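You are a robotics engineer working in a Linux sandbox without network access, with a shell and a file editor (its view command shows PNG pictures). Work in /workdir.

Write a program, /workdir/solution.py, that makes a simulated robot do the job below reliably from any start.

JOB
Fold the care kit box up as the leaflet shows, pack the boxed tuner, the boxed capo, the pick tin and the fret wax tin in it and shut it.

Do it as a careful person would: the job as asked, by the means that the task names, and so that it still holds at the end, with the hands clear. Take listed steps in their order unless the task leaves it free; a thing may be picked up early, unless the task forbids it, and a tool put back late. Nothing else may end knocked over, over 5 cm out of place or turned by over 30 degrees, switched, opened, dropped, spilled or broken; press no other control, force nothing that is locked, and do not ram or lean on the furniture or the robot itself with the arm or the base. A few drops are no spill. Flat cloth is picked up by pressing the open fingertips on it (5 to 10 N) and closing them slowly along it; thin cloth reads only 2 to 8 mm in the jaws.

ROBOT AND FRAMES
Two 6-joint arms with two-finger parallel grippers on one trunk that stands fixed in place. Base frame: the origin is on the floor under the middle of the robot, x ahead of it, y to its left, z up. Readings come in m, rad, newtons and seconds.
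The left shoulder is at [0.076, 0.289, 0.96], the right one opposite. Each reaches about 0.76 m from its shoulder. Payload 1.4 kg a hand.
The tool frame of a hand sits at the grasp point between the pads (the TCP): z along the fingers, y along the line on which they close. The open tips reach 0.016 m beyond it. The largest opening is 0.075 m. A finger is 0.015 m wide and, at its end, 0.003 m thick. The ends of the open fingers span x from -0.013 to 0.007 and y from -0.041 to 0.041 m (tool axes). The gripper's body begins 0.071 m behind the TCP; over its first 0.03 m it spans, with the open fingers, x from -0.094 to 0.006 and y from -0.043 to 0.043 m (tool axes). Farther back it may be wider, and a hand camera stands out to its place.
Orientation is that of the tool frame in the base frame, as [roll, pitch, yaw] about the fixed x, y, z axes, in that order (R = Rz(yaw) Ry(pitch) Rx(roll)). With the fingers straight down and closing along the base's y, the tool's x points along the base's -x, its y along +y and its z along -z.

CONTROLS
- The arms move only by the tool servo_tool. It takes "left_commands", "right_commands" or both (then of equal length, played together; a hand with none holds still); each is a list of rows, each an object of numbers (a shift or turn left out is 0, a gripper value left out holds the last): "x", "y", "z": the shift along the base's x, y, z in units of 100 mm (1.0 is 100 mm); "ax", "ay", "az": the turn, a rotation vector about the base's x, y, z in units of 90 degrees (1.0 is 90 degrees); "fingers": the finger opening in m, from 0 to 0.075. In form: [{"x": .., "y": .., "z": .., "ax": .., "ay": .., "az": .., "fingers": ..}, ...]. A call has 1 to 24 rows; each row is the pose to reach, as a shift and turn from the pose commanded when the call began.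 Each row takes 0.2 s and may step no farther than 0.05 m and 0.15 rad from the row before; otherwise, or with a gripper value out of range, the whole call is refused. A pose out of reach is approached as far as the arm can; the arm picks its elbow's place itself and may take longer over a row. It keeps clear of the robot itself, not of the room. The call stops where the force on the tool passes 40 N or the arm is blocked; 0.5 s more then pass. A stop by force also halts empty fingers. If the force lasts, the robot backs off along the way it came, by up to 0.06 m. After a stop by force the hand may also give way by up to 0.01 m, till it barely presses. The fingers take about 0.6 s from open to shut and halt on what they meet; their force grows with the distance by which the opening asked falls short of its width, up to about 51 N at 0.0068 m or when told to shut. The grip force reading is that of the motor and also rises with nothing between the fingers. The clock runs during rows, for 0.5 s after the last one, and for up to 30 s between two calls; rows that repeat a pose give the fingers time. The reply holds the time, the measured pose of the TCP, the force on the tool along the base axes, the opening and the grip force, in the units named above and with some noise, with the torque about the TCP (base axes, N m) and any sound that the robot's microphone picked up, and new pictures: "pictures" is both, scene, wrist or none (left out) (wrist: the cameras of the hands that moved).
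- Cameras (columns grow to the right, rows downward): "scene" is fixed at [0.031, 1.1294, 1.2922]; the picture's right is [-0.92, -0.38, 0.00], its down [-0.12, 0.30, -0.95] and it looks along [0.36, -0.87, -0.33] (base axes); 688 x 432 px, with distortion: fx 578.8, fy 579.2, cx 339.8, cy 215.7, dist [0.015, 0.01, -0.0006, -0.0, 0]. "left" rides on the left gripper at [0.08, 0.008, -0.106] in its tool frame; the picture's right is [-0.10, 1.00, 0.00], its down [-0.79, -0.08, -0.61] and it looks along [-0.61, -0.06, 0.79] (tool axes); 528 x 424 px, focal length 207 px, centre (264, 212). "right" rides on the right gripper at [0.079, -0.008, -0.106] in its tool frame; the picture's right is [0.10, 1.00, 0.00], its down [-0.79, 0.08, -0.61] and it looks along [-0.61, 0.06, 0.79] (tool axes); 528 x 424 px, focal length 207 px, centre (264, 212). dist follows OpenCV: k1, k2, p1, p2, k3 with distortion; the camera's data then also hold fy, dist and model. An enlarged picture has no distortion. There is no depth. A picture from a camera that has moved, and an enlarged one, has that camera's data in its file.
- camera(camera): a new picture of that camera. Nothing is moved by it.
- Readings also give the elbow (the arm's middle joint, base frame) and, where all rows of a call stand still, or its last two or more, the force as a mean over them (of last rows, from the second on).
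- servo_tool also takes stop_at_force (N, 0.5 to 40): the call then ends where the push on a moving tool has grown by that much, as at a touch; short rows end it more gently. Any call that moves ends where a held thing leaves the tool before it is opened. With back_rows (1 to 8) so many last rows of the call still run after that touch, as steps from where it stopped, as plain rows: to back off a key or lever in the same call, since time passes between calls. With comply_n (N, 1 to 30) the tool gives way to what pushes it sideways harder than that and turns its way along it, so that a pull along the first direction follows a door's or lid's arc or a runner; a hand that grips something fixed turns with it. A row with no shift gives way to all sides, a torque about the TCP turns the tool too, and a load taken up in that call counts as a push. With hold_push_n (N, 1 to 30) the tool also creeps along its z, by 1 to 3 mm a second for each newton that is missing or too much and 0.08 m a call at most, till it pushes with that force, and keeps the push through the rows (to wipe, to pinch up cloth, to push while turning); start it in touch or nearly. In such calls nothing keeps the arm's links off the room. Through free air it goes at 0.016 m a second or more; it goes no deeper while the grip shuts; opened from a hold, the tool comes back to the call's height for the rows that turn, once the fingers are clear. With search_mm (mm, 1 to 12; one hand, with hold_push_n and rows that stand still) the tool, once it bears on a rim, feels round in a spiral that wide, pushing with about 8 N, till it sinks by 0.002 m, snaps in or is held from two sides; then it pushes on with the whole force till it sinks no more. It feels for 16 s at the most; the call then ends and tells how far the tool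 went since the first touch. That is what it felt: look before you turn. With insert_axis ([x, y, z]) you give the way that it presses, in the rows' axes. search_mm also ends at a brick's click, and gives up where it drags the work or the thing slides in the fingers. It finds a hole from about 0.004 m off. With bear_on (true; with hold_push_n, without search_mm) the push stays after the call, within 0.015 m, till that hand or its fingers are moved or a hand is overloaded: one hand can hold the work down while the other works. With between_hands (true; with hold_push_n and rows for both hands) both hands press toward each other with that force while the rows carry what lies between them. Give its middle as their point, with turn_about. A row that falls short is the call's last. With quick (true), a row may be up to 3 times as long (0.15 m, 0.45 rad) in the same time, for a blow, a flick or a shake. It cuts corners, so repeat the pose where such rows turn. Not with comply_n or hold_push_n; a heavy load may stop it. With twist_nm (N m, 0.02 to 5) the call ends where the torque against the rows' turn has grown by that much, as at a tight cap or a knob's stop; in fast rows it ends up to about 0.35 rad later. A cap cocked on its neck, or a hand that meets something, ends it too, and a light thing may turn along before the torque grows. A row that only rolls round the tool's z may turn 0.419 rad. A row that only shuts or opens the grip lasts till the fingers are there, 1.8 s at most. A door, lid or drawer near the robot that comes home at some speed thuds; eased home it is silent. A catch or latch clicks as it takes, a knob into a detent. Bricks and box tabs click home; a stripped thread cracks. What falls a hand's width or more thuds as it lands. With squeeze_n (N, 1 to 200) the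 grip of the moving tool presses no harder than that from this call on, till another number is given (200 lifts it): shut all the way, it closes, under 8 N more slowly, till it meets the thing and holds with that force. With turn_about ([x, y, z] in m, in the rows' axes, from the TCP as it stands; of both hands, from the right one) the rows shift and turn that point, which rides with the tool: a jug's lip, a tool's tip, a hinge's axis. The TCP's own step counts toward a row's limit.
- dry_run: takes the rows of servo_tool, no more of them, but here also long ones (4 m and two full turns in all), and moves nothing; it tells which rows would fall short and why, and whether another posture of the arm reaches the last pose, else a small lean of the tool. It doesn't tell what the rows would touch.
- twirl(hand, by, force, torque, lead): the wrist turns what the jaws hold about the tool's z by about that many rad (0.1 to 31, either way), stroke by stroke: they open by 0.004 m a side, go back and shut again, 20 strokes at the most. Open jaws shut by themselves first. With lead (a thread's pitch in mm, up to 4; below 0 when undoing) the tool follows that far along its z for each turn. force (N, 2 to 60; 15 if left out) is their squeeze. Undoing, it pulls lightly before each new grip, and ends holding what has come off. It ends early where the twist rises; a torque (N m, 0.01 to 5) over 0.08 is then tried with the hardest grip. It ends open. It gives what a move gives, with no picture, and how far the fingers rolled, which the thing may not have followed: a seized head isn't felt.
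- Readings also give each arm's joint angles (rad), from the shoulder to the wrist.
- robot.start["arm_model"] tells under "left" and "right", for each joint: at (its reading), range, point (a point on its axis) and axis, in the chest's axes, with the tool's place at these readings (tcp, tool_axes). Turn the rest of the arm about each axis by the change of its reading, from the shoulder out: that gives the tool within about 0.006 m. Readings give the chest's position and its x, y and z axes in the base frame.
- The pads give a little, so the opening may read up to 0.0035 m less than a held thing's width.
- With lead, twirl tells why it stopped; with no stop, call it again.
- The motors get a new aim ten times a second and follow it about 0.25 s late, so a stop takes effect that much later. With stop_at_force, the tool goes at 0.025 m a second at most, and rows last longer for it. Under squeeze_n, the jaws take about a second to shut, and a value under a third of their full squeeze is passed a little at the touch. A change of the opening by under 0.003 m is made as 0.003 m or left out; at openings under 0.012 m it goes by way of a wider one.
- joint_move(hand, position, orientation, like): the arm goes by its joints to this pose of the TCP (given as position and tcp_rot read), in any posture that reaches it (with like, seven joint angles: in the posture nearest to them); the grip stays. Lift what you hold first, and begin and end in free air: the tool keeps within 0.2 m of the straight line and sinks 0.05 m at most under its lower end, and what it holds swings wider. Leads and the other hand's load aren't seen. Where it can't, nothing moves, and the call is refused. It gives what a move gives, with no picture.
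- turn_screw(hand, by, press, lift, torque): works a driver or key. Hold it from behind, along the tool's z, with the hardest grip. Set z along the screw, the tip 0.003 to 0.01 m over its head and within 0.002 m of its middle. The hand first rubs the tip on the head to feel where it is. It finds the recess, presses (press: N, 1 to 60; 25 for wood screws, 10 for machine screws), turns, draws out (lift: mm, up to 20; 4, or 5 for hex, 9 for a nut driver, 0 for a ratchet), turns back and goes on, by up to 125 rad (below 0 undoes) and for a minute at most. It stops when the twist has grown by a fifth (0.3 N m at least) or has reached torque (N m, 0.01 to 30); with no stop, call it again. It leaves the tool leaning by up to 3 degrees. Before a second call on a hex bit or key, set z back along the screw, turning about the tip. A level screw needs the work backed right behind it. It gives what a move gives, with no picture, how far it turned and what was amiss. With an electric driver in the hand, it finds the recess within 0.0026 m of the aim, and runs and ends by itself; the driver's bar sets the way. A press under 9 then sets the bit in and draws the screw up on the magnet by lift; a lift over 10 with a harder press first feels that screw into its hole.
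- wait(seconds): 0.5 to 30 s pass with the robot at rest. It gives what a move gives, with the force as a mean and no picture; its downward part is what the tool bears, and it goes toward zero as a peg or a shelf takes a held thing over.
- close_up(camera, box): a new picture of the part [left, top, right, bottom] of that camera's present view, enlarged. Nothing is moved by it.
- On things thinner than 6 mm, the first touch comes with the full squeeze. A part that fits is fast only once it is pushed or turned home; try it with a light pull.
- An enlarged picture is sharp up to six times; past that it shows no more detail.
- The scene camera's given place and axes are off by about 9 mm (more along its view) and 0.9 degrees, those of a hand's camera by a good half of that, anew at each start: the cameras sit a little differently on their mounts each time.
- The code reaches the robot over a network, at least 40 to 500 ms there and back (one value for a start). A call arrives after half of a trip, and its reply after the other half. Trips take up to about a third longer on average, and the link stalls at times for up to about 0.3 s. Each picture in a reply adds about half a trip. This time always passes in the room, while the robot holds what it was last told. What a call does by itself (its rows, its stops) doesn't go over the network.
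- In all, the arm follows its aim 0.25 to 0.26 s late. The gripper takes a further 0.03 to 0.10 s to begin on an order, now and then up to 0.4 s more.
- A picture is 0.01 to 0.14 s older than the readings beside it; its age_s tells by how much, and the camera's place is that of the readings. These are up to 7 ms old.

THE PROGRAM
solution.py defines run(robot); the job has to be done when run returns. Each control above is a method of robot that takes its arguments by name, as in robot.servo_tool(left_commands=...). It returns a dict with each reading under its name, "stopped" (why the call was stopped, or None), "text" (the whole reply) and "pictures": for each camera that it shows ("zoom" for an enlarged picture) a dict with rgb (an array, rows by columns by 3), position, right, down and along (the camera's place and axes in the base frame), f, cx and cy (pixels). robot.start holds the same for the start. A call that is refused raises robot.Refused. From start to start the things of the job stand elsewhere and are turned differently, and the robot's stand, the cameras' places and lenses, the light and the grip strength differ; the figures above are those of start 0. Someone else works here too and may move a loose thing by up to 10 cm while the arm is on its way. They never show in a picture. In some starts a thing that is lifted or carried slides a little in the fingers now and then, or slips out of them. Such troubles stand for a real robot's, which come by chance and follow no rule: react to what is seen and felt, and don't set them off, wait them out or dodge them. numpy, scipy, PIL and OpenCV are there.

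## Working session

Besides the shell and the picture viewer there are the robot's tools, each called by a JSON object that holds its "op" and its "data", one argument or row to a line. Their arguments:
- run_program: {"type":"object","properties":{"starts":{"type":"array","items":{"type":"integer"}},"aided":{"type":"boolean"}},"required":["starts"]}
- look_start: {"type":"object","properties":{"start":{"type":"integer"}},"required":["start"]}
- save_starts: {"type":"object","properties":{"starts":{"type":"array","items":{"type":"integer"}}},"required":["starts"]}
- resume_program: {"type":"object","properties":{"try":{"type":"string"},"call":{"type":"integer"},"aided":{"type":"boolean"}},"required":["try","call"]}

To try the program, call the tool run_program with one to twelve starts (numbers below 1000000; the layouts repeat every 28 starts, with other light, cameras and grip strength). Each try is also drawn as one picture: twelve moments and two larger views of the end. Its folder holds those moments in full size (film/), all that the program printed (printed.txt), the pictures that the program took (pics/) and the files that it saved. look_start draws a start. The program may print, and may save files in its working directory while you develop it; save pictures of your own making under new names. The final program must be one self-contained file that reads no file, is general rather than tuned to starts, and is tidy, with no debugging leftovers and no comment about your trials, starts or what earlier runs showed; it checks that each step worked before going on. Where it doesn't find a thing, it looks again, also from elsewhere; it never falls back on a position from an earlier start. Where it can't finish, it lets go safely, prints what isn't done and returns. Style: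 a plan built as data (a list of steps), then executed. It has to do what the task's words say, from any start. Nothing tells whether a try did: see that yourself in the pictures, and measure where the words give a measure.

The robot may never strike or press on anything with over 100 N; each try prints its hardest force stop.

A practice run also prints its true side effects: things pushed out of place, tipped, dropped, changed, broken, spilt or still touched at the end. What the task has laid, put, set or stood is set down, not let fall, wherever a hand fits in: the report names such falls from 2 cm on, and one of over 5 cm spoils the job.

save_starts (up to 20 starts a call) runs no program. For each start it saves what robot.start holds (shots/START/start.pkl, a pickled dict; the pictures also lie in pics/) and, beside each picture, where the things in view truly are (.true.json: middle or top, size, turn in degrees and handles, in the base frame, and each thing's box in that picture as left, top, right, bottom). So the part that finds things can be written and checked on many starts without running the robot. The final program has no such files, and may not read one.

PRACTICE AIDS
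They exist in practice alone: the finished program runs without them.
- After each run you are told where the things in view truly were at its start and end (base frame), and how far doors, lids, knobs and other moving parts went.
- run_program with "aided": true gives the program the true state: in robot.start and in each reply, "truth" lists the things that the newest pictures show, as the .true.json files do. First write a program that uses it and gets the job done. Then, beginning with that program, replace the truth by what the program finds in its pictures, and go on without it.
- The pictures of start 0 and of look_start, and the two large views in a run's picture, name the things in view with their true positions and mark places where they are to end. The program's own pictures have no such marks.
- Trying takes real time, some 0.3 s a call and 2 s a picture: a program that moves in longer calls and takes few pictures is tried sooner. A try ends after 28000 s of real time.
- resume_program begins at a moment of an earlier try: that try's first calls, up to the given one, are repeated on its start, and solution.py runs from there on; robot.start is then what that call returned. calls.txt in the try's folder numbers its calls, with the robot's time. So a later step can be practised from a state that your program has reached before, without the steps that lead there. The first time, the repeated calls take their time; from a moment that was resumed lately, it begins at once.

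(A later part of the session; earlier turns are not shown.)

```bash
cd /workdir && cat src/c_see.py
```

```text
class Camera:
    """A pinhole camera; the columns of R are the picture's right, its down, and the way it looks."""
    def __init__(self,R,t,f,centre): self.R,self.t,self.f,self.centre=R,t,f,centre
    def moved(self,x): return Camera(rot(x[3:6])@self.R,self.t+x[:3],self.f,self.centre)
    def carried(self,p,R): return Camera(R@self.R,p+R@self.t,self.f,self.centre)
    def local(self,points): return (points-self.t)@self.R
    def pixels(self,points):
        q=self.local(points)
        return q[...,:2]/np.maximum(q[...,2:],1e-3)*self.f+self.centre
    def rays(self,uv): return np.c_[(uv-self.centre)/self.f,np.ones(len(uv))]@self.R.T
    def on_level(self,uv,z):
        """Where the rays through these pixels meet the level z."""
        rays=self.rays(uv)
        return self.t+rays*(z-self.t[2])/np.minimum(rays[:,2:],-1e-3)
    def fill_hull(self,image,points):
        points=points[self.local(points)[:,2]>0.01]
        if len(points)>2: cv2.fillConvexPoly(image,cv2.convexHull(np.round(np.clip(self.pixels(points),-4000,4000)).astype(np.int32)),1)
def hand_solids(opening):
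    """Convex solids, in tool axes, that together cover a gripper."""
    sections=[(0,-0.011,0.003),(0.028,-0.033,0.008),(0.055,-0.06,0.018),(0.072,-0.093,0.022)]
    solids=[corners((-0.093,0.005),(-0.045,0.045),(-0.058,-0.088)),corners((-0.075,-0.013),(-0.03,0.03),(-0.088,-0.2))]
    for s in(1,-1):
        rings=[corners((back,0.005),(s*opening/2,s*(opening/2+thick)),[TIP-up]) for up,back,thick in sections]
        solids+=[np.r_[rings[0],rings[1]],np.concatenate(rings[1:])]
    return solids
def sample(image,uv,outside=None):
    """An image's values at a grid of pixels; beyond its border the given value, or else the nearest one."""
    if not uv.size: return np.zeros(uv.shape[:-1])
    uv=np.clip(uv,-9999,9999).astype(np.float32); border={'borderMode':cv2.BORDER_REPLICATE} if outside is None else {'borderValue':outside}
    return cv2.remap(image,uv[...,0],uv[...,1],cv2.INTER_LINEAR,**border)
def falls(image,uv,normals,reach):
    """How steeply an image falls along the normals, at each whole pixel within reach of the points."""
    profile=sample(image,uv[:,None]+np.arange(-reach-1,reach+2)[:,None]*normals[:,None])
    return profile[:,:-2]-profile[:,2:]
def peaks(strength):
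    """For each row, the offset of its peak from its middle, the nearer peaks being preferred, and its height."""
    reach=strength.shape[1]//2; steps=np.arange(1-reach,reach)
    k=np.argmax(strength[:,1:-1]*(1-0.4*(steps/(reach-1))**2),1); i=np.arange(len(k))
    a,b,c=strength[i,k],strength[i,k+1],strength[i,k+2]
    return steps[k]+np.clip(0.5*(a-c)/np.minimum(a-2*b+c,-1e-6),-1,1),b
class View:
    """A hand camera's picture with the arms' state at that moment."""
    def __init__(self,arm,picture,read,bent,opening,other):
        self.arm,self.bent,self.opening,self.other=arm,bent,opening,other
        self.rgb=np.asarray(picture['rgb']); self.shape=self.rgb.shape[:2]; p,R=read
        axes=np.array([picture['right'],picture['down'],picture['along']]).T
        self.mount=Camera(R.T@axes,R.T@(picture['position']-p),picture['f'],vec(picture['cx'],picture['cy'])-0.5)
        smooth=cv2.GaussianBlur(self.rgb.astype(np.float32),(0,0),0.7)
        self.warmth=np.log((smooth[...,0]+15)/(smooth[...,2]+15)); self.light=np.log(smooth.sum(2)+60)
        self.tint=np.log((smooth[...,::2]+5)/(smooth[...,1:2]+5))
    def on_tool(self,x=None):
        x=self.arm.x if x is None else x
        camera=self.mount.moved(x[9:15]); camera.f*=1+x[15]
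        return camera
    def camera(self,x=None): return self.on_tool(x).carried(*self.arm.pose(self.bent,x))
    def hidden(self,grow=4,solids=()):
        """Mask of the picture's border and of what the two hands, and these solids in the room, cover."""
        own=np.pad(np.zeros(np.subtract(self.shape,2),np.uint8),1,constant_values=1); far=np.zeros_like(own); p,R,opening=self.other
        for solid in hand_solids(self.opening): self.on_tool().fill_hull(own,solid)
        for solid in solids: self.camera().fill_hull(far,solid)
        for solid in hand_solids(opening)+[corners((-0.02,0.1),(-0.02,0.02),(-0.1,-0.13))]: self.camera().fill_hull(far,p+solid@R.T)
        return np.float32(cv2.dilate(own,None,iterations=grow)|cv2.dilate(far,None,iterations=grow+3))
    def finger_edges(self):
        """Points on the outlines of the open fingers' ends: in tool axes, where they show, and their normals."""
        camera=self.on_tool(); up=np.arange(0.002,0.026,0.002); n=len(up); half=self.opening/2; found=[]
        shifts=corners(range(-26,27),range(-26,27))[:,None]
        for s in(1,-1):
            outer=np.c_[np.full(n,0.005),s*(half+0.0032+0.18*up),TIP-up]; inner=np.c_[-0.01-0.7*up,np.full(n,s*(half+0.0011)),TIP-up]
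            points=np.r_[outer,inner,[[0.005,s*(half+0.0012),TIP]]]; uv=camera.pixels(points)
            a,b=unit(uv[n-1]-uv[0]),unit(uv[2*n-1]-uv[n])
            normals=np.array([[s*a[1],-s*a[0]]]*n+[[-s*b[1],s*b[0]]]*n+[[0,-1]])
            score=np.clip(sample(self.light,uv+shifts+2*normals)-sample(self.light,uv+shifts-2*normals),-0.5,0.5)
            uv=uv+shifts[np.argmax(score.mean(1)+0.15*score[:,-1])]
            offset,size=peaks(-falls(self.light,uv,normals,4)); ok=size>0.15
            found.append((points[ok],(uv+offset[:,None]*normals)[ok],normals[ok]))
        return [np.concatenate(part) for part in zip(*found)]
def clear_of(hidden,uv): return sample(hidden,uv[None],1.0)[0]==0
def misses(camera,points,seen,normals): return np.sum((camera.pixels(points)-seen)*normals,1)
def card_depth(camera,frames,uv):
    """The depth at which each pixel's ray first meets the card."""
    rays=camera.rays(uv); depth=np.full(len(uv),np.inf)
    for name,(R,t) in frames.items():
        eye,ways=(camera.t-t)@R,rays@R; far=-eye[2]/(ways[:,2]+1e-12)
        hit=(far>0)&(far<depth)&PANELS[name].covers(eye+ways*far[:,None],0.0005); depth[hit]=far[hit]
    return depth
class Edges(namedtuple('Edges','names points uv normals on_board')):
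    """Points of the card's edges: panels, unfolded places, pixels, normals there, and whether the board lies behind."""
    def only(self,chosen): return Edges(*(part[chosen] for part in self))
    def misses(self,camera,frames): return misses(camera,placed(frames,self.names,self.points),self.uv,self.normals)
    def contrast(self,view,reach):
        """How much each pixel near the points looks like the edge; one is a plain edge."""
        warmth,light=(falls(image,self.uv,self.normals,reach) for image in(view.warmth,view.light))
        return np.where(self.on_board[:,None],warmth/0.08,np.maximum(np.abs(light)/0.14,np.abs(warmth)/0.1))
    def matched(self,view,reach):
        """The points that have an edge of the picture within reach, with the pixels of these edges."""
        offset,size=peaks(self.contrast(view,reach+1))
        return self._replace(uv=self.uv+offset[:,None]*self.normals).only(size>0.6)
def card_edges(camera,frames,hidden,board=None,panels=PANELS):
    """The edges of these panels that the camera sees against something farther away."""
    parts=[]
    for name in panels:
        panel=PANELS[name]; R,t=frames[name]; flat=panel.points+Z*HALF*np.sign((camera.t-t)@R[:,2])
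        parts.append(([name]*len(flat),flat,flat@R.T+t,panel.normals@R.T*0.001,np.cross(Z,panel.normals)@R.T*0.001))
    names,points,room,out,along=map(np.concatenate,zip(*parts)); uv=camera.pixels(room); depth=camera.local(room)[:,2]
    normals=(camera.pixels(room+along)-uv)[:,::-1]*[1,-1]; length=np.linalg.norm(normals,axis=1)+1e-9
    normals*=(np.sign(np.sum(normals*(camera.pixels(room+out)-uv),1))/length)[:,None]
    behind=card_depth(camera,frames,np.concatenate([uv+d*normals for d in(-1,4,7)])).reshape(3,-1)-depth
    shows=(depth>0.04)&(length>0.25)&(behind[0]>-0.003)&(behind[1:].min(0)>0.014)&clear_of(hidden,uv)&clear_of(hidden,uv+4*normals)
    bare=np.isinf(behind[1:].min(0))
    if board:
        beyond=board.beyond(camera.on_level(uv+3*normals,BOARD_Z)); shows&=~bare|(np.abs(beyond-0.003)>0.006); bare&=beyond<0
    return Edges(names,points,uv,normals,bare).only(shows)
def best_place(views,outlines,guess,spans,steps,width,polarity=1):
    """The score and the place (x, y, yaw) near a guess at which outlines (points, normals) best part warm from cold."""
    xs,ys,yaws=(middle+np.arange(-span,span+step/2,step) for middle,span,step in zip(guess,spans,steps))
    shifts=corners(xs,ys,[0])[:,None]; places=[]
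    images=[np.where(view.hidden(10),np.float32(np.nan),cv2.GaussianBlur(view.warmth,(0,0),width*250)) for view in views]
    for yaw in yaws:
        score=np.zeros(len(shifts))
        for view,image,(points,normals) in zip(views,images,outlines):
            inner,outer=(sample(image,view.camera().pixels(shifts+(points+s*width*normals)@turn(Z,yaw).T),np.nan) for s in(-1,1))
            score+=np.nansum(np.clip(polarity*(inner-outer),-0.2,0.2),1)/max(len(points),40)/len(views)
        places.append((score.max(),(*shifts[np.argmax(score),0,:2],yaw)))
    return max(places)
def search_board(views,near):
    """The packing board, and how well it shows."""
    place=(*near,0)
    for spans,steps,width in(((0.13,0.24,8),(0.012,0.012,4),0.012),((0.014,0.014,3),(0.002,0.002,0.75),0.004)):
        score,place=best_place(views,[Board(*place).outline(view.camera()) for view in views],place,spans,steps,width,-1)
    return Board(*place),score
def align(view,frames):
    """Finds the flat blank's edges in a picture whose aim may be some degrees off; None where too few show."""
    start=view.camera(); hidden=view.hidden(10); edges=card_edges(start,frames,hidden)
    if len(edges.uv)<25: return None
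    room=placed(frames,edges.names,edges.points); soft=cv2.GaussianBlur(view.warmth,(0,0),2.5); steps=np.arange(-8,9)
    def score(x):
        uv=start.moved(x).pixels(room)[None]
        return np.clip(sample(soft,uv-5*edges.normals)-sample(soft,uv+5*edges.normals),-0.3,0.3).mean()
    x=max((np.r_[0,0,0,start.R@np.radians(w)] for w in corners(steps,steps,steps[::2]*0.7)),key=score)
    for reach in(14,10,7,5,3,3):
        edges=card_edges(start.moved(x),frames,hidden); found=edges.matched(view,reach)
        if len(found.uv)<20: return None
        x,r,_=solve(lambda y:found.misses(start.moved(y),frames),x,np.r_[[0.015]*3,[0.07]*3],reach/3)
    found=found.only(np.abs(r)<1.2)
    return found if len(found.uv)>max(20,0.55*len(edges.uv)) else None
def calibrate(arms,shots,place):
    """Fits both arms' errors and the flat blank's place (x, y, yaw) to the shots (view, card edges, finger edges)."""
    def residuals(x):
        R,t=turn(Z,x[34]),vec(x[32],x[33],BOARD_Z+HALF); out=[]
        for view,edges,fingers in shots:
            own=x[:16] if view.arm.h=='left' else x[16:32]
            out+=[misses(view.camera(own),edges.points@R.T+t,edges.uv,edges.normals)*0.4,misses(view.on_tool(own),*fingers)]
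        return np.concatenate(out)
    x=np.r_[arms['left'].x,arms['right'].x,place]; prior=np.r_[Arm.PRIOR,Arm.PRIOR,place]
    for scale in(30,8,2,1): x,r,_=solve(residuals,x,np.r_[Arm.SIGMA,Arm.SIGMA,0.05,0.05,10],scale,prior,2)
    arms['left'].x,arms['right'].x=x[:16],x[16:32]
    for arm in arms.values():
        arm.board_tint=np.median(np.concatenate([sample(view.tint,(edges.uv+7*edges.normals)[None])[0] for view,edges,_ in shots if view.arm is arm]),0)
    return x[32:],np.median(np.abs(r))
def find_good(good,view,board,hidden):
    """The poses that explain patches of the good's colour in a picture, each with its misfit in pixels."""
    camera=view.camera(); ways=np.array([(cos(a),sin(a)) for a in range(0,360,10)]); found=[]
    colour=good.colour(*np.moveaxis(view.tint-view.arm.board_tint,2,0))
    mask=cv2.morphologyEx(np.uint8((colour>1)&(view.hidden(1)==0)),cv2.MORPH_OPEN,None)
    count,labels=cv2.connectedComponents(cv2.dilate(mask,None,iterations=2)); labels*=mask
    for k in np.flatnonzero(np.bincount(labels.ravel(),minlength=count)[1:]>60)+1:
        patch=np.argwhere(labels==k)[:,::-1]; outer=patch[np.argmax(patch@ways.T,0)]; level=camera.on_level(outer,BOARD_Z+0.012)
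        middle=(level.min(0)+level.max(0))/2; size=cv2.contourArea(np.float32(level[:,:2]))/good.radius**2
        free=clear_of(hidden,outer+3*ways); reach=np.sum(outer*ways,1)+1.2
        if not 0.6<size<8 or free.sum()<18 or board.beyond(middle)>0.17: continue
        def fit(doubt,p,R):
            def residuals(x): return (np.max(camera.pixels(p+x[:3]+good.solid@(rot(x[3:])@R).T)@ways.T,0)-reach)[free]
            x=np.zeros(6)
            for scale in(10,3,1.5): x,r,_=solve(residuals,x,vec(0.02,0.02,0.0004,0.012,0.012,0.5),scale,rounds=2)
            return doubt+np.minimum(np.abs(r),4).mean(),p+x[:3],rot(x[3:])@R
        level_fits=[fit(doubt,vec(*middle[:2],board.level(middle,0.01)+np.abs(R[2])@good.half),R)+(doubt,R) for doubt,R in good.postures()]
        _,p,R,doubt,posture=min(level_fits,key=lambda f:f[0]); R=turn(Z,np.degrees(rotvec(R@posture.T)[2]))@posture
        found.append(min((fit(doubt,vec(*p[:2],z),tip@R) for z,tip in board.rests(p,good.solid@R.T)),key=lambda f:f[0]))
    return found
def family(name):
    """A panel and all that hang on it."""
    return [name]+[member for child,panel in PANELS.items() if panel.parent==name for member in family(child)]
class CardFit:
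    """The box's place and fold angles, fitted to some pictures whose cameras may each be slightly off."""
    def __init__(self,views,board,solids,place,angles):
        self.views,self.board,self.place,self.angles=views,board,vec(*place),dict(angles)
        self.cameras=[view.camera() for view in views]; self.masks=[view.hidden(4,solids) for view in views]
    def frames(self,place=None,**angles):
        x,y,yaw=self.place if place is None else place
        return panel_frames(turn(Z,yaw),vec(x,y,BOARD_Z+HALF),{**self.angles,**angles})
    def edges(self,panels,**angles):
        frames=self.frames(**angles)
        return [card_edges(camera,frames,mask,self.board,panels) for camera,mask in zip(self.cameras,self.masks)]
    def support(self,panels,**angles):
        """For each point of these panels' edges, how well the pictures bear it out, from 0 to 1."""
        return np.concatenate([np.clip(edges.contrast(view,1).max(1),0,1) for view,edges in zip(self.views,self.edges(panels,**angles))])
    def score(self,panels,**angles): return np.sum(self.support(panels,**angles)-0.5)
    def scan(self,name,span):
        """Takes the angle, up to span from the present one, that the pictures bear out best."""
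        start=self.angles[name]; tried=np.arange(max(-4,start-span),start+span,2.0)
        self.angles[name]=max(tried,key=lambda a:self.score(family(name),**{name:a})-abs(a-start)*0.05)
    def refine(self,panels,loose,shift,reaches):
        """Fits the place, the cameras and the loose angles to the edges of these panels."""
        place,cameras,angles=self.place,self.cameras,self.angles; count=3+6*len(cameras)
        sigma=np.r_[shift,shift,shift*400,[0.001,0.001,0.001,0.005,0.005,0.005]*len(cameras),[4]*len(loose)]; x=np.zeros(len(sigma))
        def state(x):
            return place+x[:3],[c.moved(d) for c,d in zip(cameras,x[3:count].reshape(-1,6))],{**angles,**{n:angles[n]+d for n,d in zip(loose,x[count:])}}
        def residuals(x):
            place,cameras,angles=state(x); frames=self.frames(place,**angles)
            return np.concatenate([edges.misses(camera,frames)*np.where(edges.on_board,0.6,0.3) for edges,camera in zip(found,cameras)])
        for reach in reaches:
            found=[edges.matched(view,reach) for view,edges in zip(self.views,self.edges(panels))]
            x=solve(residuals,x,sigma,reach/5,rounds=2)[0]; self.place,self.cameras,self.angles=state(x)
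    def search(self,panels,span):
        """Looks for the box anywhere within span of its last place."""
        R,t=turn(Z,self.place[2]),vec(*self.place[:2],0); outlines=[]
        for camera,edges in zip(self.cameras,self.edges(panels)):
            edges=edges.only(edges.on_board); room=placed(self.frames(),edges.names,edges.points)
            normals=camera.on_level(edges.uv+edges.normals,BOARD_Z)-camera.on_level(edges.uv,BOARD_Z)
            outlines.append((((room-t)@R)[::2],(normals@R/np.linalg.norm(normals,axis=1)[:,None])[::2]))
        self.place=vec(*best_place(self.views,outlines,self.place,(span,span,span*250),(span/16,span/16,span*30),span/16+0.002)[1])
```

```bash
cd /workdir && cat src/d_rig.py src/e_job.py
```

```text
class Goal:
    """A true tool pose with an opening, and a force that the tool is to exert at a point in its own axes."""
    def __init__(self,p,R,opening,force=(0,0,0),at=(0,0,TIP)):
        self.p,self.R,self.opening,self.force,self.at=np.array(p,float),R,opening,np.array(force,float),np.array(at,float)
    def but(self,**changes): return Goal(**{**vars(self),**changes})
    def shifted(self,d): return self.but(p=self.p+d)
    def eased(self): return self.but(force=(0,0,0))
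    def raised(self,height): return self.eased().shifted(Z*height)
    def backed(self,distance): return self.eased().shifted(-self.R[:,2]*distance)
    def toward(self,o,u):
        def mix(a,b): return a+(b-a)*u
        return Goal(mix(self.p,o.p),rot(rotvec(o.R@self.R.T)*u)@self.R,o.opening,mix(self.force,o.force),mix(self.at,o.at))
    def gap(self,o): return np.linalg.norm(o.p-self.p)+0.001*np.linalg.norm(o.force-self.force),np.linalg.norm(rotvec(o.R@self.R.T))
def finger_end(R,opening,finger):
    """In tool axes, the lowest spot on the end of one finger (+1 or -1 along the tool's y, 0 for the middle)."""
    return vec(-0.002-0.006*np.tanh(R[2,0]*12),finger*opening/2,TIP)
def tip_goal(point,R,opening=0.0,finger=0,force=(0,0,0)):
    """The goal that puts a finger's end at a point."""
    at=finger_end(R,opening,finger)
    return Goal(point-R@at,R,opening,force,at)
class Rig:
    """Both arms, moved and read in true coordinates."""
    def __init__(self,robot):
        self.robot,self.reply=robot,robot.start; self.arms={h:Arm(h) for h in SIDE}
        self.command={h:self.read(h) for h in SIDE}; self.trim={h:np.zeros(6) for h in SIDE}
        self.goal={h:Goal(*self.pose(h),OPEN) for h in SIDE}; self.carrying=False; self.heard=''
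    def read(self,h): return np.array(self.reply[h+'_position']),Rotation.from_euler('xyz',self.reply[h+'_tcp_rot']).as_matrix()
    def opening(self,h): return self.reply[h+'_opening']
    def force(self,h): return np.linalg.norm(self.reply[h+'_contact_force'])
    def bent(self,h): return self.arms[h].bent(inverse(h,*self.read(h))[0],inverse(h,*self.command[h])[0])
    def pose(self,h): return self.arms[h].pose(self.bent(h))
    def tip(self,h,finger=0):
        p,R=self.pose(h)
        return p+R@finger_end(R,self.opening(h),finger)
    def view(self,h):
        """The hand camera's picture of the last reply, or else a new one."""
        pictures=self.reply.get('pictures') or {}
        picture=pictures[h] if h in pictures else self.robot.camera(camera=h)['pictures'][h]
        return View(self.arms[h],picture,self.read(h),self.bent(h),self.opening(h),(*self.pose(OTHER[h]),self.opening(OTHER[h])))
    def wait(self,seconds):
        self.reply=self.robot.wait(seconds=seconds); self.heard+=str(self.reply.get('heard',''))
    def row(self,h,goal,trim):
        _,command,margin=self.arms[h].aim(goal.p,goal.R,goal.force,goal.at)
        if margin<0: raise Trouble(f'the {h} hand cannot reach {goal.p.round(3)}')
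        return (*chain(h,command+trim)[:2],goal.opening)
    def move(self,step=0.035,hold=1,look=False,squeeze=None,**paths):
        """Takes each named hand through its goal or list of goals; step is the way made in one row."""
        paths={h:[self.goal[h]]+(g if isinstance(g,list) else [g]) for h,g in paths.items()}; rows={h:[] for h in paths}
        for i in range(1,max(map(len,paths.values()))):
            legs={h:(g[min(i-1,len(g)-1)],g[min(i,len(g)-1)]) for h,g in paths.items()}
            n=max(1,*(int(np.ceil(max(a.gap(b)[0]/step,a.gap(b)[1]/min(0.13,step*8)))) for a,b in legs.values()))
            for h,(a,b) in legs.items():
                for j in range(1,n+1):
                    self.trim[h]=self.trim[h]*max(0,1-a.gap(b)[0]/n/0.03)
                    rows[h].append(self.row(h,a.toward(b,j/n),self.trim[h]))
        for h in paths: self.goal[h]=paths[h][-1]
        return self.play(rows,hold,look,squeeze)
    def settle(self,*hands,look=False):
        """Takes out what the joints' friction has left of the way to the goals."""
        for h in hands:
            g=self.goal[h]; error=self.arms[h].aim(g.p,g.R,g.force,g.at)[0]-inverse(h,*self.read(h))[0]
            self.trim[h]=self.trim[h]+np.clip(error,-0.03,0.03)*0.8
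        return self.play({h:[self.row(h,self.goal[h],self.trim[h])] for h in hands},1,look,None)
    def follow(self,limit=20,within=0.003,loose=vec(0,0,0),**goals):
        """Takes loaded fingertips to their goals, making up for what the load bends the arms, but not along loose."""
        self.goal.update(goals)
        for _ in range(4):
            self.play({h:[self.row(h,g,self.trim[h])] for h,g in goals.items()},1,False,None); there=True
            if max(map(self.force,goals))>limit: return False
            for h,g in goals.items():
                p,R=self.pose(h); miss=g.p+g.R@g.at-p-R@g.at; left=loose*(miss@loose)
                error=inverse(h,g.p-left,g.R)[0]-inverse(h,p,R)[0]
                self.trim[h]=self.trim[h]+np.clip(error,-0.03,0.03)*0.7
                there&=np.linalg.norm(miss-left)<within and np.abs(error).max()<0.04
            if there: break
        return True
    def play(self,rows,hold,look,squeeze):
        """Sends rows of commanded poses, split where they step too far; tells whether they all ran."""
        last={h:(*self.command[h],None) for h in rows}; fine={h:[] for h in rows}
        for poses in zip(*rows.values()):
            legs={h:(Goal(*last[h]),Goal(*pose)) for h,pose in zip(rows,poses)}
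            n=max(1,*(int(np.ceil(max(a.gap(b)[0]/0.048,a.gap(b)[1]/0.145))) for a,b in legs.values()))
            for h,(a,b) in legs.items(): fine[h]+=[a.toward(b,(j+1)/n) for j in range(n)]
            last=dict(zip(rows,poses))
        for goals in fine.values(): goals+=[goals[-1]]*hold
        count=max(map(len,fine.values())); first=0
        while first<count:
            call={'pictures':'wrist'} if look and first+24>=count else {}
            if squeeze: call['squeeze_n']=squeeze
            for h,goals in fine.items():
                p,R=self.command[h]
                call[h+'_commands']=[dict(zip(('x','y','z','ax','ay','az','fingers'),map(float,np.r_[(g.p-p)*10,rotvec(g.R@R.T)*2/np.pi,np.clip(g.opening,0,OPEN)]))) for g in goals[first:first+24]]
            self.reply=self.robot.servo_tool(**call); why=self.reply['stopped']; self.heard+=str(self.reply.get('heard',''))
            if why or any('reach' in key for key in self.reply):
                for h in fine: self.command[h]=self.read(h)
                if why and 'left the tool' in why and not self.carrying:
                    done=int(why.split('row ')[1].split()[0].strip(':')) if 'row ' in why else 24
                    return self.play({h:[(g.p,g.R,g.opening) for g in goals[min(first+done,count)-1:]] for h,goals in fine.items()},0,look,squeeze)
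                for h in fine: self.trim[h]=np.zeros(6); self.goal[h]=Goal(*self.pose(h),self.goal[h].opening)
                raise Trouble(why or 'an arm fell short of its path')
            for h,goals in fine.items(): g=goals[first:first+24][-1]; self.command[h]=(g.p,g.R)
            first+=24
def finger_balls():
    """Balls (x, y beyond the pad, z, radius) that fill one finger."""
    balls=[]
    for up in np.arange(0.0015,0.07,0.007):
        back=np.interp(up,[0,0.02,0.055,0.07],[-0.011,-0.027,-0.06,-0.09]); r=np.interp(up,[0,0.028,0.065],[0.0015,0.0036,0.01])
        balls+=[(x,r,TIP-up,r) for x in np.linspace(back+r,0.005-r,int((0.005-back)/(0.006+r))+1)]
    return np.array(balls)
FINGER=finger_balls()
PALM=np.array([(x,y,-0.073,0.017) for x in(-0.08,-0.056,-0.032,-0.008) for y in(-0.03,0,0.03)]+[(-0.044,0,z,0.03) for z in(-0.1,-0.125,-0.15,-0.175)]+[(0.086,0,-0.115,0.026)]+[(x,0,-0.115,0.012) for x in(0,0.02,0.04,0.06)])
def arm_balls(h,goal):
    """Balls (place and radius) that fill an arm, the fingers' first, and how far the joints stay from their limits."""
    q,margin=inverse(h,goal.p,goal.R); _,_,axes,(_,shoulder,elbow,knuckle,wrist,_)=chain(h,q)
    hand=np.concatenate([FINGER*[1,s,1,1]+[0,s*goal.opening/2,0,0] for s in(1,-1)]+[PALM]); hand[:,:3]=hand[:,:3]@goal.R.T+goal.p
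    motor=axes[4]*SIDE[h]; fore=elbow+rot(-axes[1]*0.74)@(knuckle-elbow)*0.28
    rods=((shoulder,elbow,0.04,8),(fore,knuckle,0.04,8),(knuckle-axes[3]*0.02,knuckle+axes[3]*0.02,0.034,2),(wrist+motor*0.035,wrist+motor*0.066,0.033,2),(knuckle,wrist+motor*0.035,0.027,3))
    return np.concatenate([hand]+[np.c_[np.linspace(a,b,n),np.full(n,r)] for a,b,r,n in rods]),margin
def platform_gap(balls):
    beyond=np.maximum(np.c_[balls[:,0]-0.162,np.abs(balls[:,1])-0.43,np.abs(balls[:,2]-0.839)-0.029],0)
    return np.min(np.linalg.norm(beyond,axis=1)-balls[:,3])
def ball_gap(a,b): return np.min(cdist(a[:,:3],b[:,:3])-a[:,3:]-b[:,3])
def card_gap(balls,frames,skip=()):
    gaps=[1]
    for name,(R,t) in frames.items():
        if name not in skip:
            local=(balls[:,:3]-t)@R; outline=PANELS[name].outline
            gaps.append(np.min(np.linalg.norm(local-np.clip(local,outline.min(0),outline.max(0)),axis=1)-balls[:,3])-HALF)
    return min(gaps)
def joint_path(h,a,b,step):
    """Goals from a to b along which the joints turn evenly."""
    qa,qb=inverse(h,a.p,a.R)[0],inverse(h,b.p,b.R)[0]; n=int(np.abs(qb-qa).max()/step)+1
    return [Goal(*chain(h,qa+(qb-qa)*(i+1)/n)[:2],b.opening) for i in range(n)]
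def lifted(h,goal,height):
    """A goal raised toward a height as far as the arm reaches."""
    goals=(goal.raised(z-goal.p[2]) for z in np.arange(height,goal.p[2],-0.012))
    return next((g for g in goals if inverse(h,g.p,g.R)[1]>0.08),goal.eased())
class Job:
    """What is known of the table, and the moves and looks that all steps share."""
    def __init__(self,robot):
        self.rig=Rig(robot); self.goods=make_goods(); self.angles=dict.fromkeys(PANELS,0.0)
        self.board=None; self.load=None; self.sights={}; self.pictures=[]; self.put_box(0.43,0.08,0)
    def put_box(self,x,y,yaw): self.place,self.R,self.t=vec(x,y,yaw),turn(Z,yaw),vec(x,y,BOARD_Z+HALF)
    def at(self,x,y,z=0):
        """A point given in mm from the middle of the box's floor."""
        return self.t+self.R@vec(x,y,z)/1000+Z*HALF
    def axes(self,yaw,lean_x=0,lean_y=0): return self.R@hand_axes(yaw,lean_x,lean_y)
    def frames(self,**angles): return panel_frames(self.R,self.t,{**self.angles,**angles})
    def lying(self,but=None): return [good for good in self.goods.values() if good.p is not None and good is not but]
    def slack(self,balls,margin,but=None):
        """How far an arm stays from its limits, the platform, the leaflet and the goods; it is usable above zero."""
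        gaps=[(margin-0.12)/10,platform_gap(balls)-0.028]+[good.gap(balls)-0.002 for good in self.lying(but)]
        return min(gaps+[self.board.leaflet_gap(balls)-0.005] if self.board else gaps)
    def reaches(self,h,*goals,but=None): return all(self.slack(*arm_balls(h,goal),but)>0 for goal in goals)
    def route(self,h,goal):
        """The lowest way up, across and down to a goal that keeps clear of everything, or else the one that does so best."""
        here=self.rig.goal[h].eased(); frames=self.frames(); other=arm_balls(OTHER[h],self.rig.goal[OTHER[h]])[0]; routes=[]
        def room(g,across):
            balls,margin=arm_balls(h,g); gaps=[(margin-0.03)/5,platform_gap(balls)-0.024,ball_gap(balls,other)-0.029]
            if across:
                if self.load and self.load.hand==h: balls=np.r_[balls,np.c_[g.p+self.load.solid@g.R.T,np.zeros(len(self.load.solid))]]
                gaps+=[card_gap(balls,frames)-0.014,np.min(balls[:,2]-balls[:,3])-BOARD_Z-0.015,self.slack(balls,1)+0.004]+[good.gap(balls)-0.012 for good in self.lying()]
            return min(gaps)
        for high in(0.8,0.83,0.86,0.9,0.95,1.0):
            a,b=lifted(h,here,high),lifted(h,goal,high); shares=np.linspace(0,1,int(a.gap(b)[0]/0.02+a.gap(b)[1]/0.1)+2)
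            ends=min(room(a,True),room(b,True),room(here.toward(a,0.5),False),room(goal.toward(b,0.5),False))
            for path in[joint_path(h,a,b,0.06)]+[[a.toward(b,u).shifted(-X*bow*sin(180*u)) for u in shares] for bow in(0,0.08)]:
                across=[lifted(h,g,high) for g in path]; least=min(ends,*(room(g,True) for g in across if ends>-0.01),1)
                routes.append((least,[a,a]+across[2:-1:3]+[b,b,goal]))
                if least>0: return routes[-1]
        return max(routes,key=lambda route:route[0])
    def travel(self,h,goal,look=False):
        room,path=self.route(h,goal)
        if room<-0.003 and goal.gap(parked(h))[0]>0.01 and not self.load:
            self.park(h); room,path=self.route(h,goal)
        if room<-0.01: raise Trouble(f'the {h} hand has no clear way')
        self.rig.move(**{h:path},step=0.04,look=look)
    def park(self,*hands):
        for h in hands:
            if self.rig.goal[h].gap(parked(h))[0]>0.01: self.travel(h,parked(h))
    def view_from(self,h,goal):
        """Takes a picture from a goal, with the other hand out of the way."""
        self.park(OTHER[h]); self.travel(h,goal); self.rig.move(**{h:goal},look=True)
        return self.rig.view(h)
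    def vantages(self,target,distance):
        """Hands and goals from which a point shows ahead of the open fingers, with what it costs to go there."""
        frames=self.frames()
        for h,s in SIDE.items():
            for yaw in range(-135,136,45):
                for lean_x,lean_y in((0,0),(-22,0),(22,0),(0,25),(0,-22),(-20,22),(-35,0)):
                    R=hand_axes(yaw,lean_x,s*lean_y); goal=Goal(target-R[:,2]*distance,R,OPEN); balls,margin=arm_balls(h,goal)
                    if self.slack(balls,margin)>0.003 and card_gap(balls,frames)>0.025:
                        yield np.hypot(lean_x,lean_y)/40+goal.gap(parked(h))[0]*3+abs(yaw)/150,h,goal
    def outlooks(self,names):
        """Hands and goals for looking at the box, first those from which the angles of these panels show best."""
        frames=self.frames(); middles=[t+R@PANELS[name].outline.mean(0) for name,(R,t) in frames.items() if name in names]
        turned=[(name,self.frames(**{name:self.angles[name]+5})) for name in names]; found=[]
        for cost,h,goal in self.vantages(np.mean(middles or [self.at(0,-30,20)],0),0.1 if names else 0.15):
            mount,mask=self.sights[h]; camera=mount.carried(goal.p,goal.R); edges=card_edges(camera,frames,mask,self.board)
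            shows=[np.sum(np.minimum(np.abs(edges.misses(camera,other))/4,1)*(1+edges.on_board)) for name,other in turned]
            found.append((np.sum(np.sqrt(shows))/max(1,len(names))*2+np.sqrt(np.sum(0.2+edges.on_board))-cost,h,goal,camera.t))
        taken=[]
        for _,h,goal,eye in sorted(found,key=lambda f:-f[0]):
            if all(np.linalg.norm(eye-before)>0.1 for before in taken):
                taken.append(eye)
                yield h,goal
    def card_fit(self,views): return CardFit(views,self.board,[good.points() for good in self.lying()],self.place,self.angles)
    def measure(self,views,names,guesses):
        """Fits the box's place and the named angles to pictures, from each guess at the angles; tells whether it shows."""
        fit=self.card_fit(views); fixed=[name for name in PANELS if not any(name in family(other) for other in names)] or list(PANELS)
        fit.refine(fixed,[],0.008,(12,7,4,3))
        if np.mean(np.r_[0,fit.support(fixed)])<0.5:
            fit=self.card_fit(views); fit.search(fixed,0.12); fit.search(fixed,0.03); fit.refine(fixed,[],0.008,(8,5,3,3))
        results=[]
        for guess in guesses:
            fit.angles={**self.angles,**guess}
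            for name in names*(1+(len(names)>1)): fit.scan(name,100 if len(guesses)==1 else 16)
            results.append((fit.score(PANELS),fit.angles))
        fit.angles=max(results,key=lambda result:result[0])[1]
        fit.refine(PANELS,[name for name in PANELS if name in names or fit.angles[name]>8],0.003,(3,2))
        shows=np.mean(np.r_[0,fit.support(PANELS)])>0.5
        if shows: self.put_box(*fit.place); self.angles=fit.angles
        return shows
    def inspect(self,*names,guesses=({},)):
        """Looks at the box from two sides, and from others if need be, for its place and the angles of these panels."""
        views=[]
        for h,goal in itertools.islice(self.outlooks(names),5):
            views.append(self.view_from(h,goal))
            if len(views)>1 and self.measure(views[-2:],names,guesses): return
        raise Trouble('the box does not show')
    def confirm(self,h):
        """Makes sure by the hand's picture that the box is still in its place, and corrects that place."""
        fit=self.card_fit([self.rig.view(h)]); fit.refine(PANELS,[],0.003,(6,4,3)); support=fit.support(PANELS)
        if len(support)<40: return
        if support.mean()<0.45: raise Trouble('the box is not where it was')
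        self.put_box(*fit.place)
    def spot(self,view,good,near=None):
        """Finds a good in a picture, if near is given only close to that point; tells whether it shows."""
        hidden=view.hidden(4); frames=self.frames()
        for name,(R,t) in frames.items():
            if self.angles[name]>30 and near is not None and card_depth(view.camera(),{name:(R,t)},view.camera().pixels(near+good.solid)).min()<view.camera().local(near)[2]:
                view.camera().fill_hull(hidden,PANELS[name].outline@R.T+t)
        found=[f for f in find_good(good,view,self.board,hidden) if f[0]<1.7 and (near is None or np.linalg.norm(f[1]-near)<0.13)]
        if found: _,good.p,good.R=min(found,key=lambda f:f[0])
        return bool(found)
    def glance(self,target,distance,tried):
        """A picture of a point from the nearest vantage that is unlike those tried."""
        for _,h,goal in sorted(self.vantages(target,distance),key=lambda v:v[0]):
            if all(goal.gap(before)[0]>0.08 or goal.gap(before)[1]>1.2 for before in tried):
                tried.append(goal)
                return self.view_from(h,goal)
        return None
    def seek(self,good):
        """Looks for a good where it was last seen, and then all over the table."""
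        spots=[self.board.t+self.board.R@vec(x,y,BOARD_Z) for y in(0.34,-0.34,0.1,-0.1) for x in(-0.07,0.07)]; tried=[]
        last,good.p=good.p,None
        if last is not None: spots=[last]*2+sorted(spots,key=lambda spot:np.linalg.norm(spot-last))
        for target in spots+[self.at(0,0)]+spots:
            view=self.glance(target,0.17,tried)
            if view and self.spot(view,good): return
        raise Trouble(f'the {good.name} does not show')
def parked(h): return Goal((0.34,0.42*SIDE[h],0.95),DOWN,OPEN)
def find_blank(job):
    """Finds the flat blank and learns from pictures of it how the arms and their cameras truly stand."""
    rig=job.rig; job.board=None; job.sights={}; shots=[]
    for arm in rig.arms.values(): arm.x=Arm.PRIOR.copy()
    def views():
        yield [rig.view(h) for h in SIDE]
        for y in(0.1,-0.05,0.25): yield [job.view_from('left' if y>0 else 'right',Goal((0.34,y,1.0),DOWN,OPEN))]
    for pictures in views():
        score,place=max(best_place([view],[flat_outline()],(0.44,0.08,0),(0.2,0.32,27),(0.008,0.008,4.5),0.01) for view in pictures)
        if score>0.08: break
    else: raise Trouble('the blank does not show')
    job.put_box(*place)
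    for h,s in SIDE.items():
        job.park(OTHER[h]); count=len(shots)
        for x,y,z,yaw,lean_x,lean_y in((0,0.05,0.92,0,0,0),(-0.02,-0.03,0.85,40,-20,-15),(0,0.13,0.85,0,-10,30),(-0.09,0.05,0.84,-70,15,10),(0.08,0,0.84,-90,-28,0),(0,0,0.87,-100,-5,20)):
            wish=Goal((place[0]+x,place[1]-0.04+s*y,z),hand_axes(s*yaw,lean_x,s*lean_y),OPEN)
            goals=(wish.toward(wish.but(p=vec(0.38,0.2*s,z)),u) for u in np.linspace(0,1,21))
            for goal in itertools.islice((g for g in goals if job.reaches(h,g)),1):
                rig.move(**{h:goal},step=0.045,hold=2,look=True); view=rig.view(h); edges=align(view,job.frames())
                if edges: shots.append((view,edges,view.finger_edges()))
        if len(shots)<count+4: raise Trouble(f'the {h} camera does not show the blank well')
    place,miss=calibrate(rig.arms,shots,place); job.put_box(*place)
    for h in SIDE: rig.goal[h]=Goal(*rig.pose(h),OPEN); rig.trim[h]=np.zeros(6)
    job.pictures=[view for view,_,_ in shots]
    for view in job.pictures:
        view.other=(vec(0,0,5),DOWN,OPEN); job.sights[view.arm.h]=(view.on_tool(),view.hidden(6))
    job.inspect()
    return miss<0.5 and np.all(np.abs(job.place-place)<(0.004,0.004,1.5))
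def find_goods(job):
    """Finds the packing board and the four goods."""
    views=[job.glance(vec(job.t[0]-0.02,job.t[1]-0.06+y,BOARD_Z),0.22,[]) for y in(-0.32,0.32)]; views=[view for view in views if view]
    board,score=search_board(job.pictures[::2]+views*2,job.t[:2]-(0,0.05))
    if score<0.02: return False
    job.board=board
    for good in job.goods.values():
        if not any(job.spot(view,good) for view in views): job.seek(good)
    return True
```

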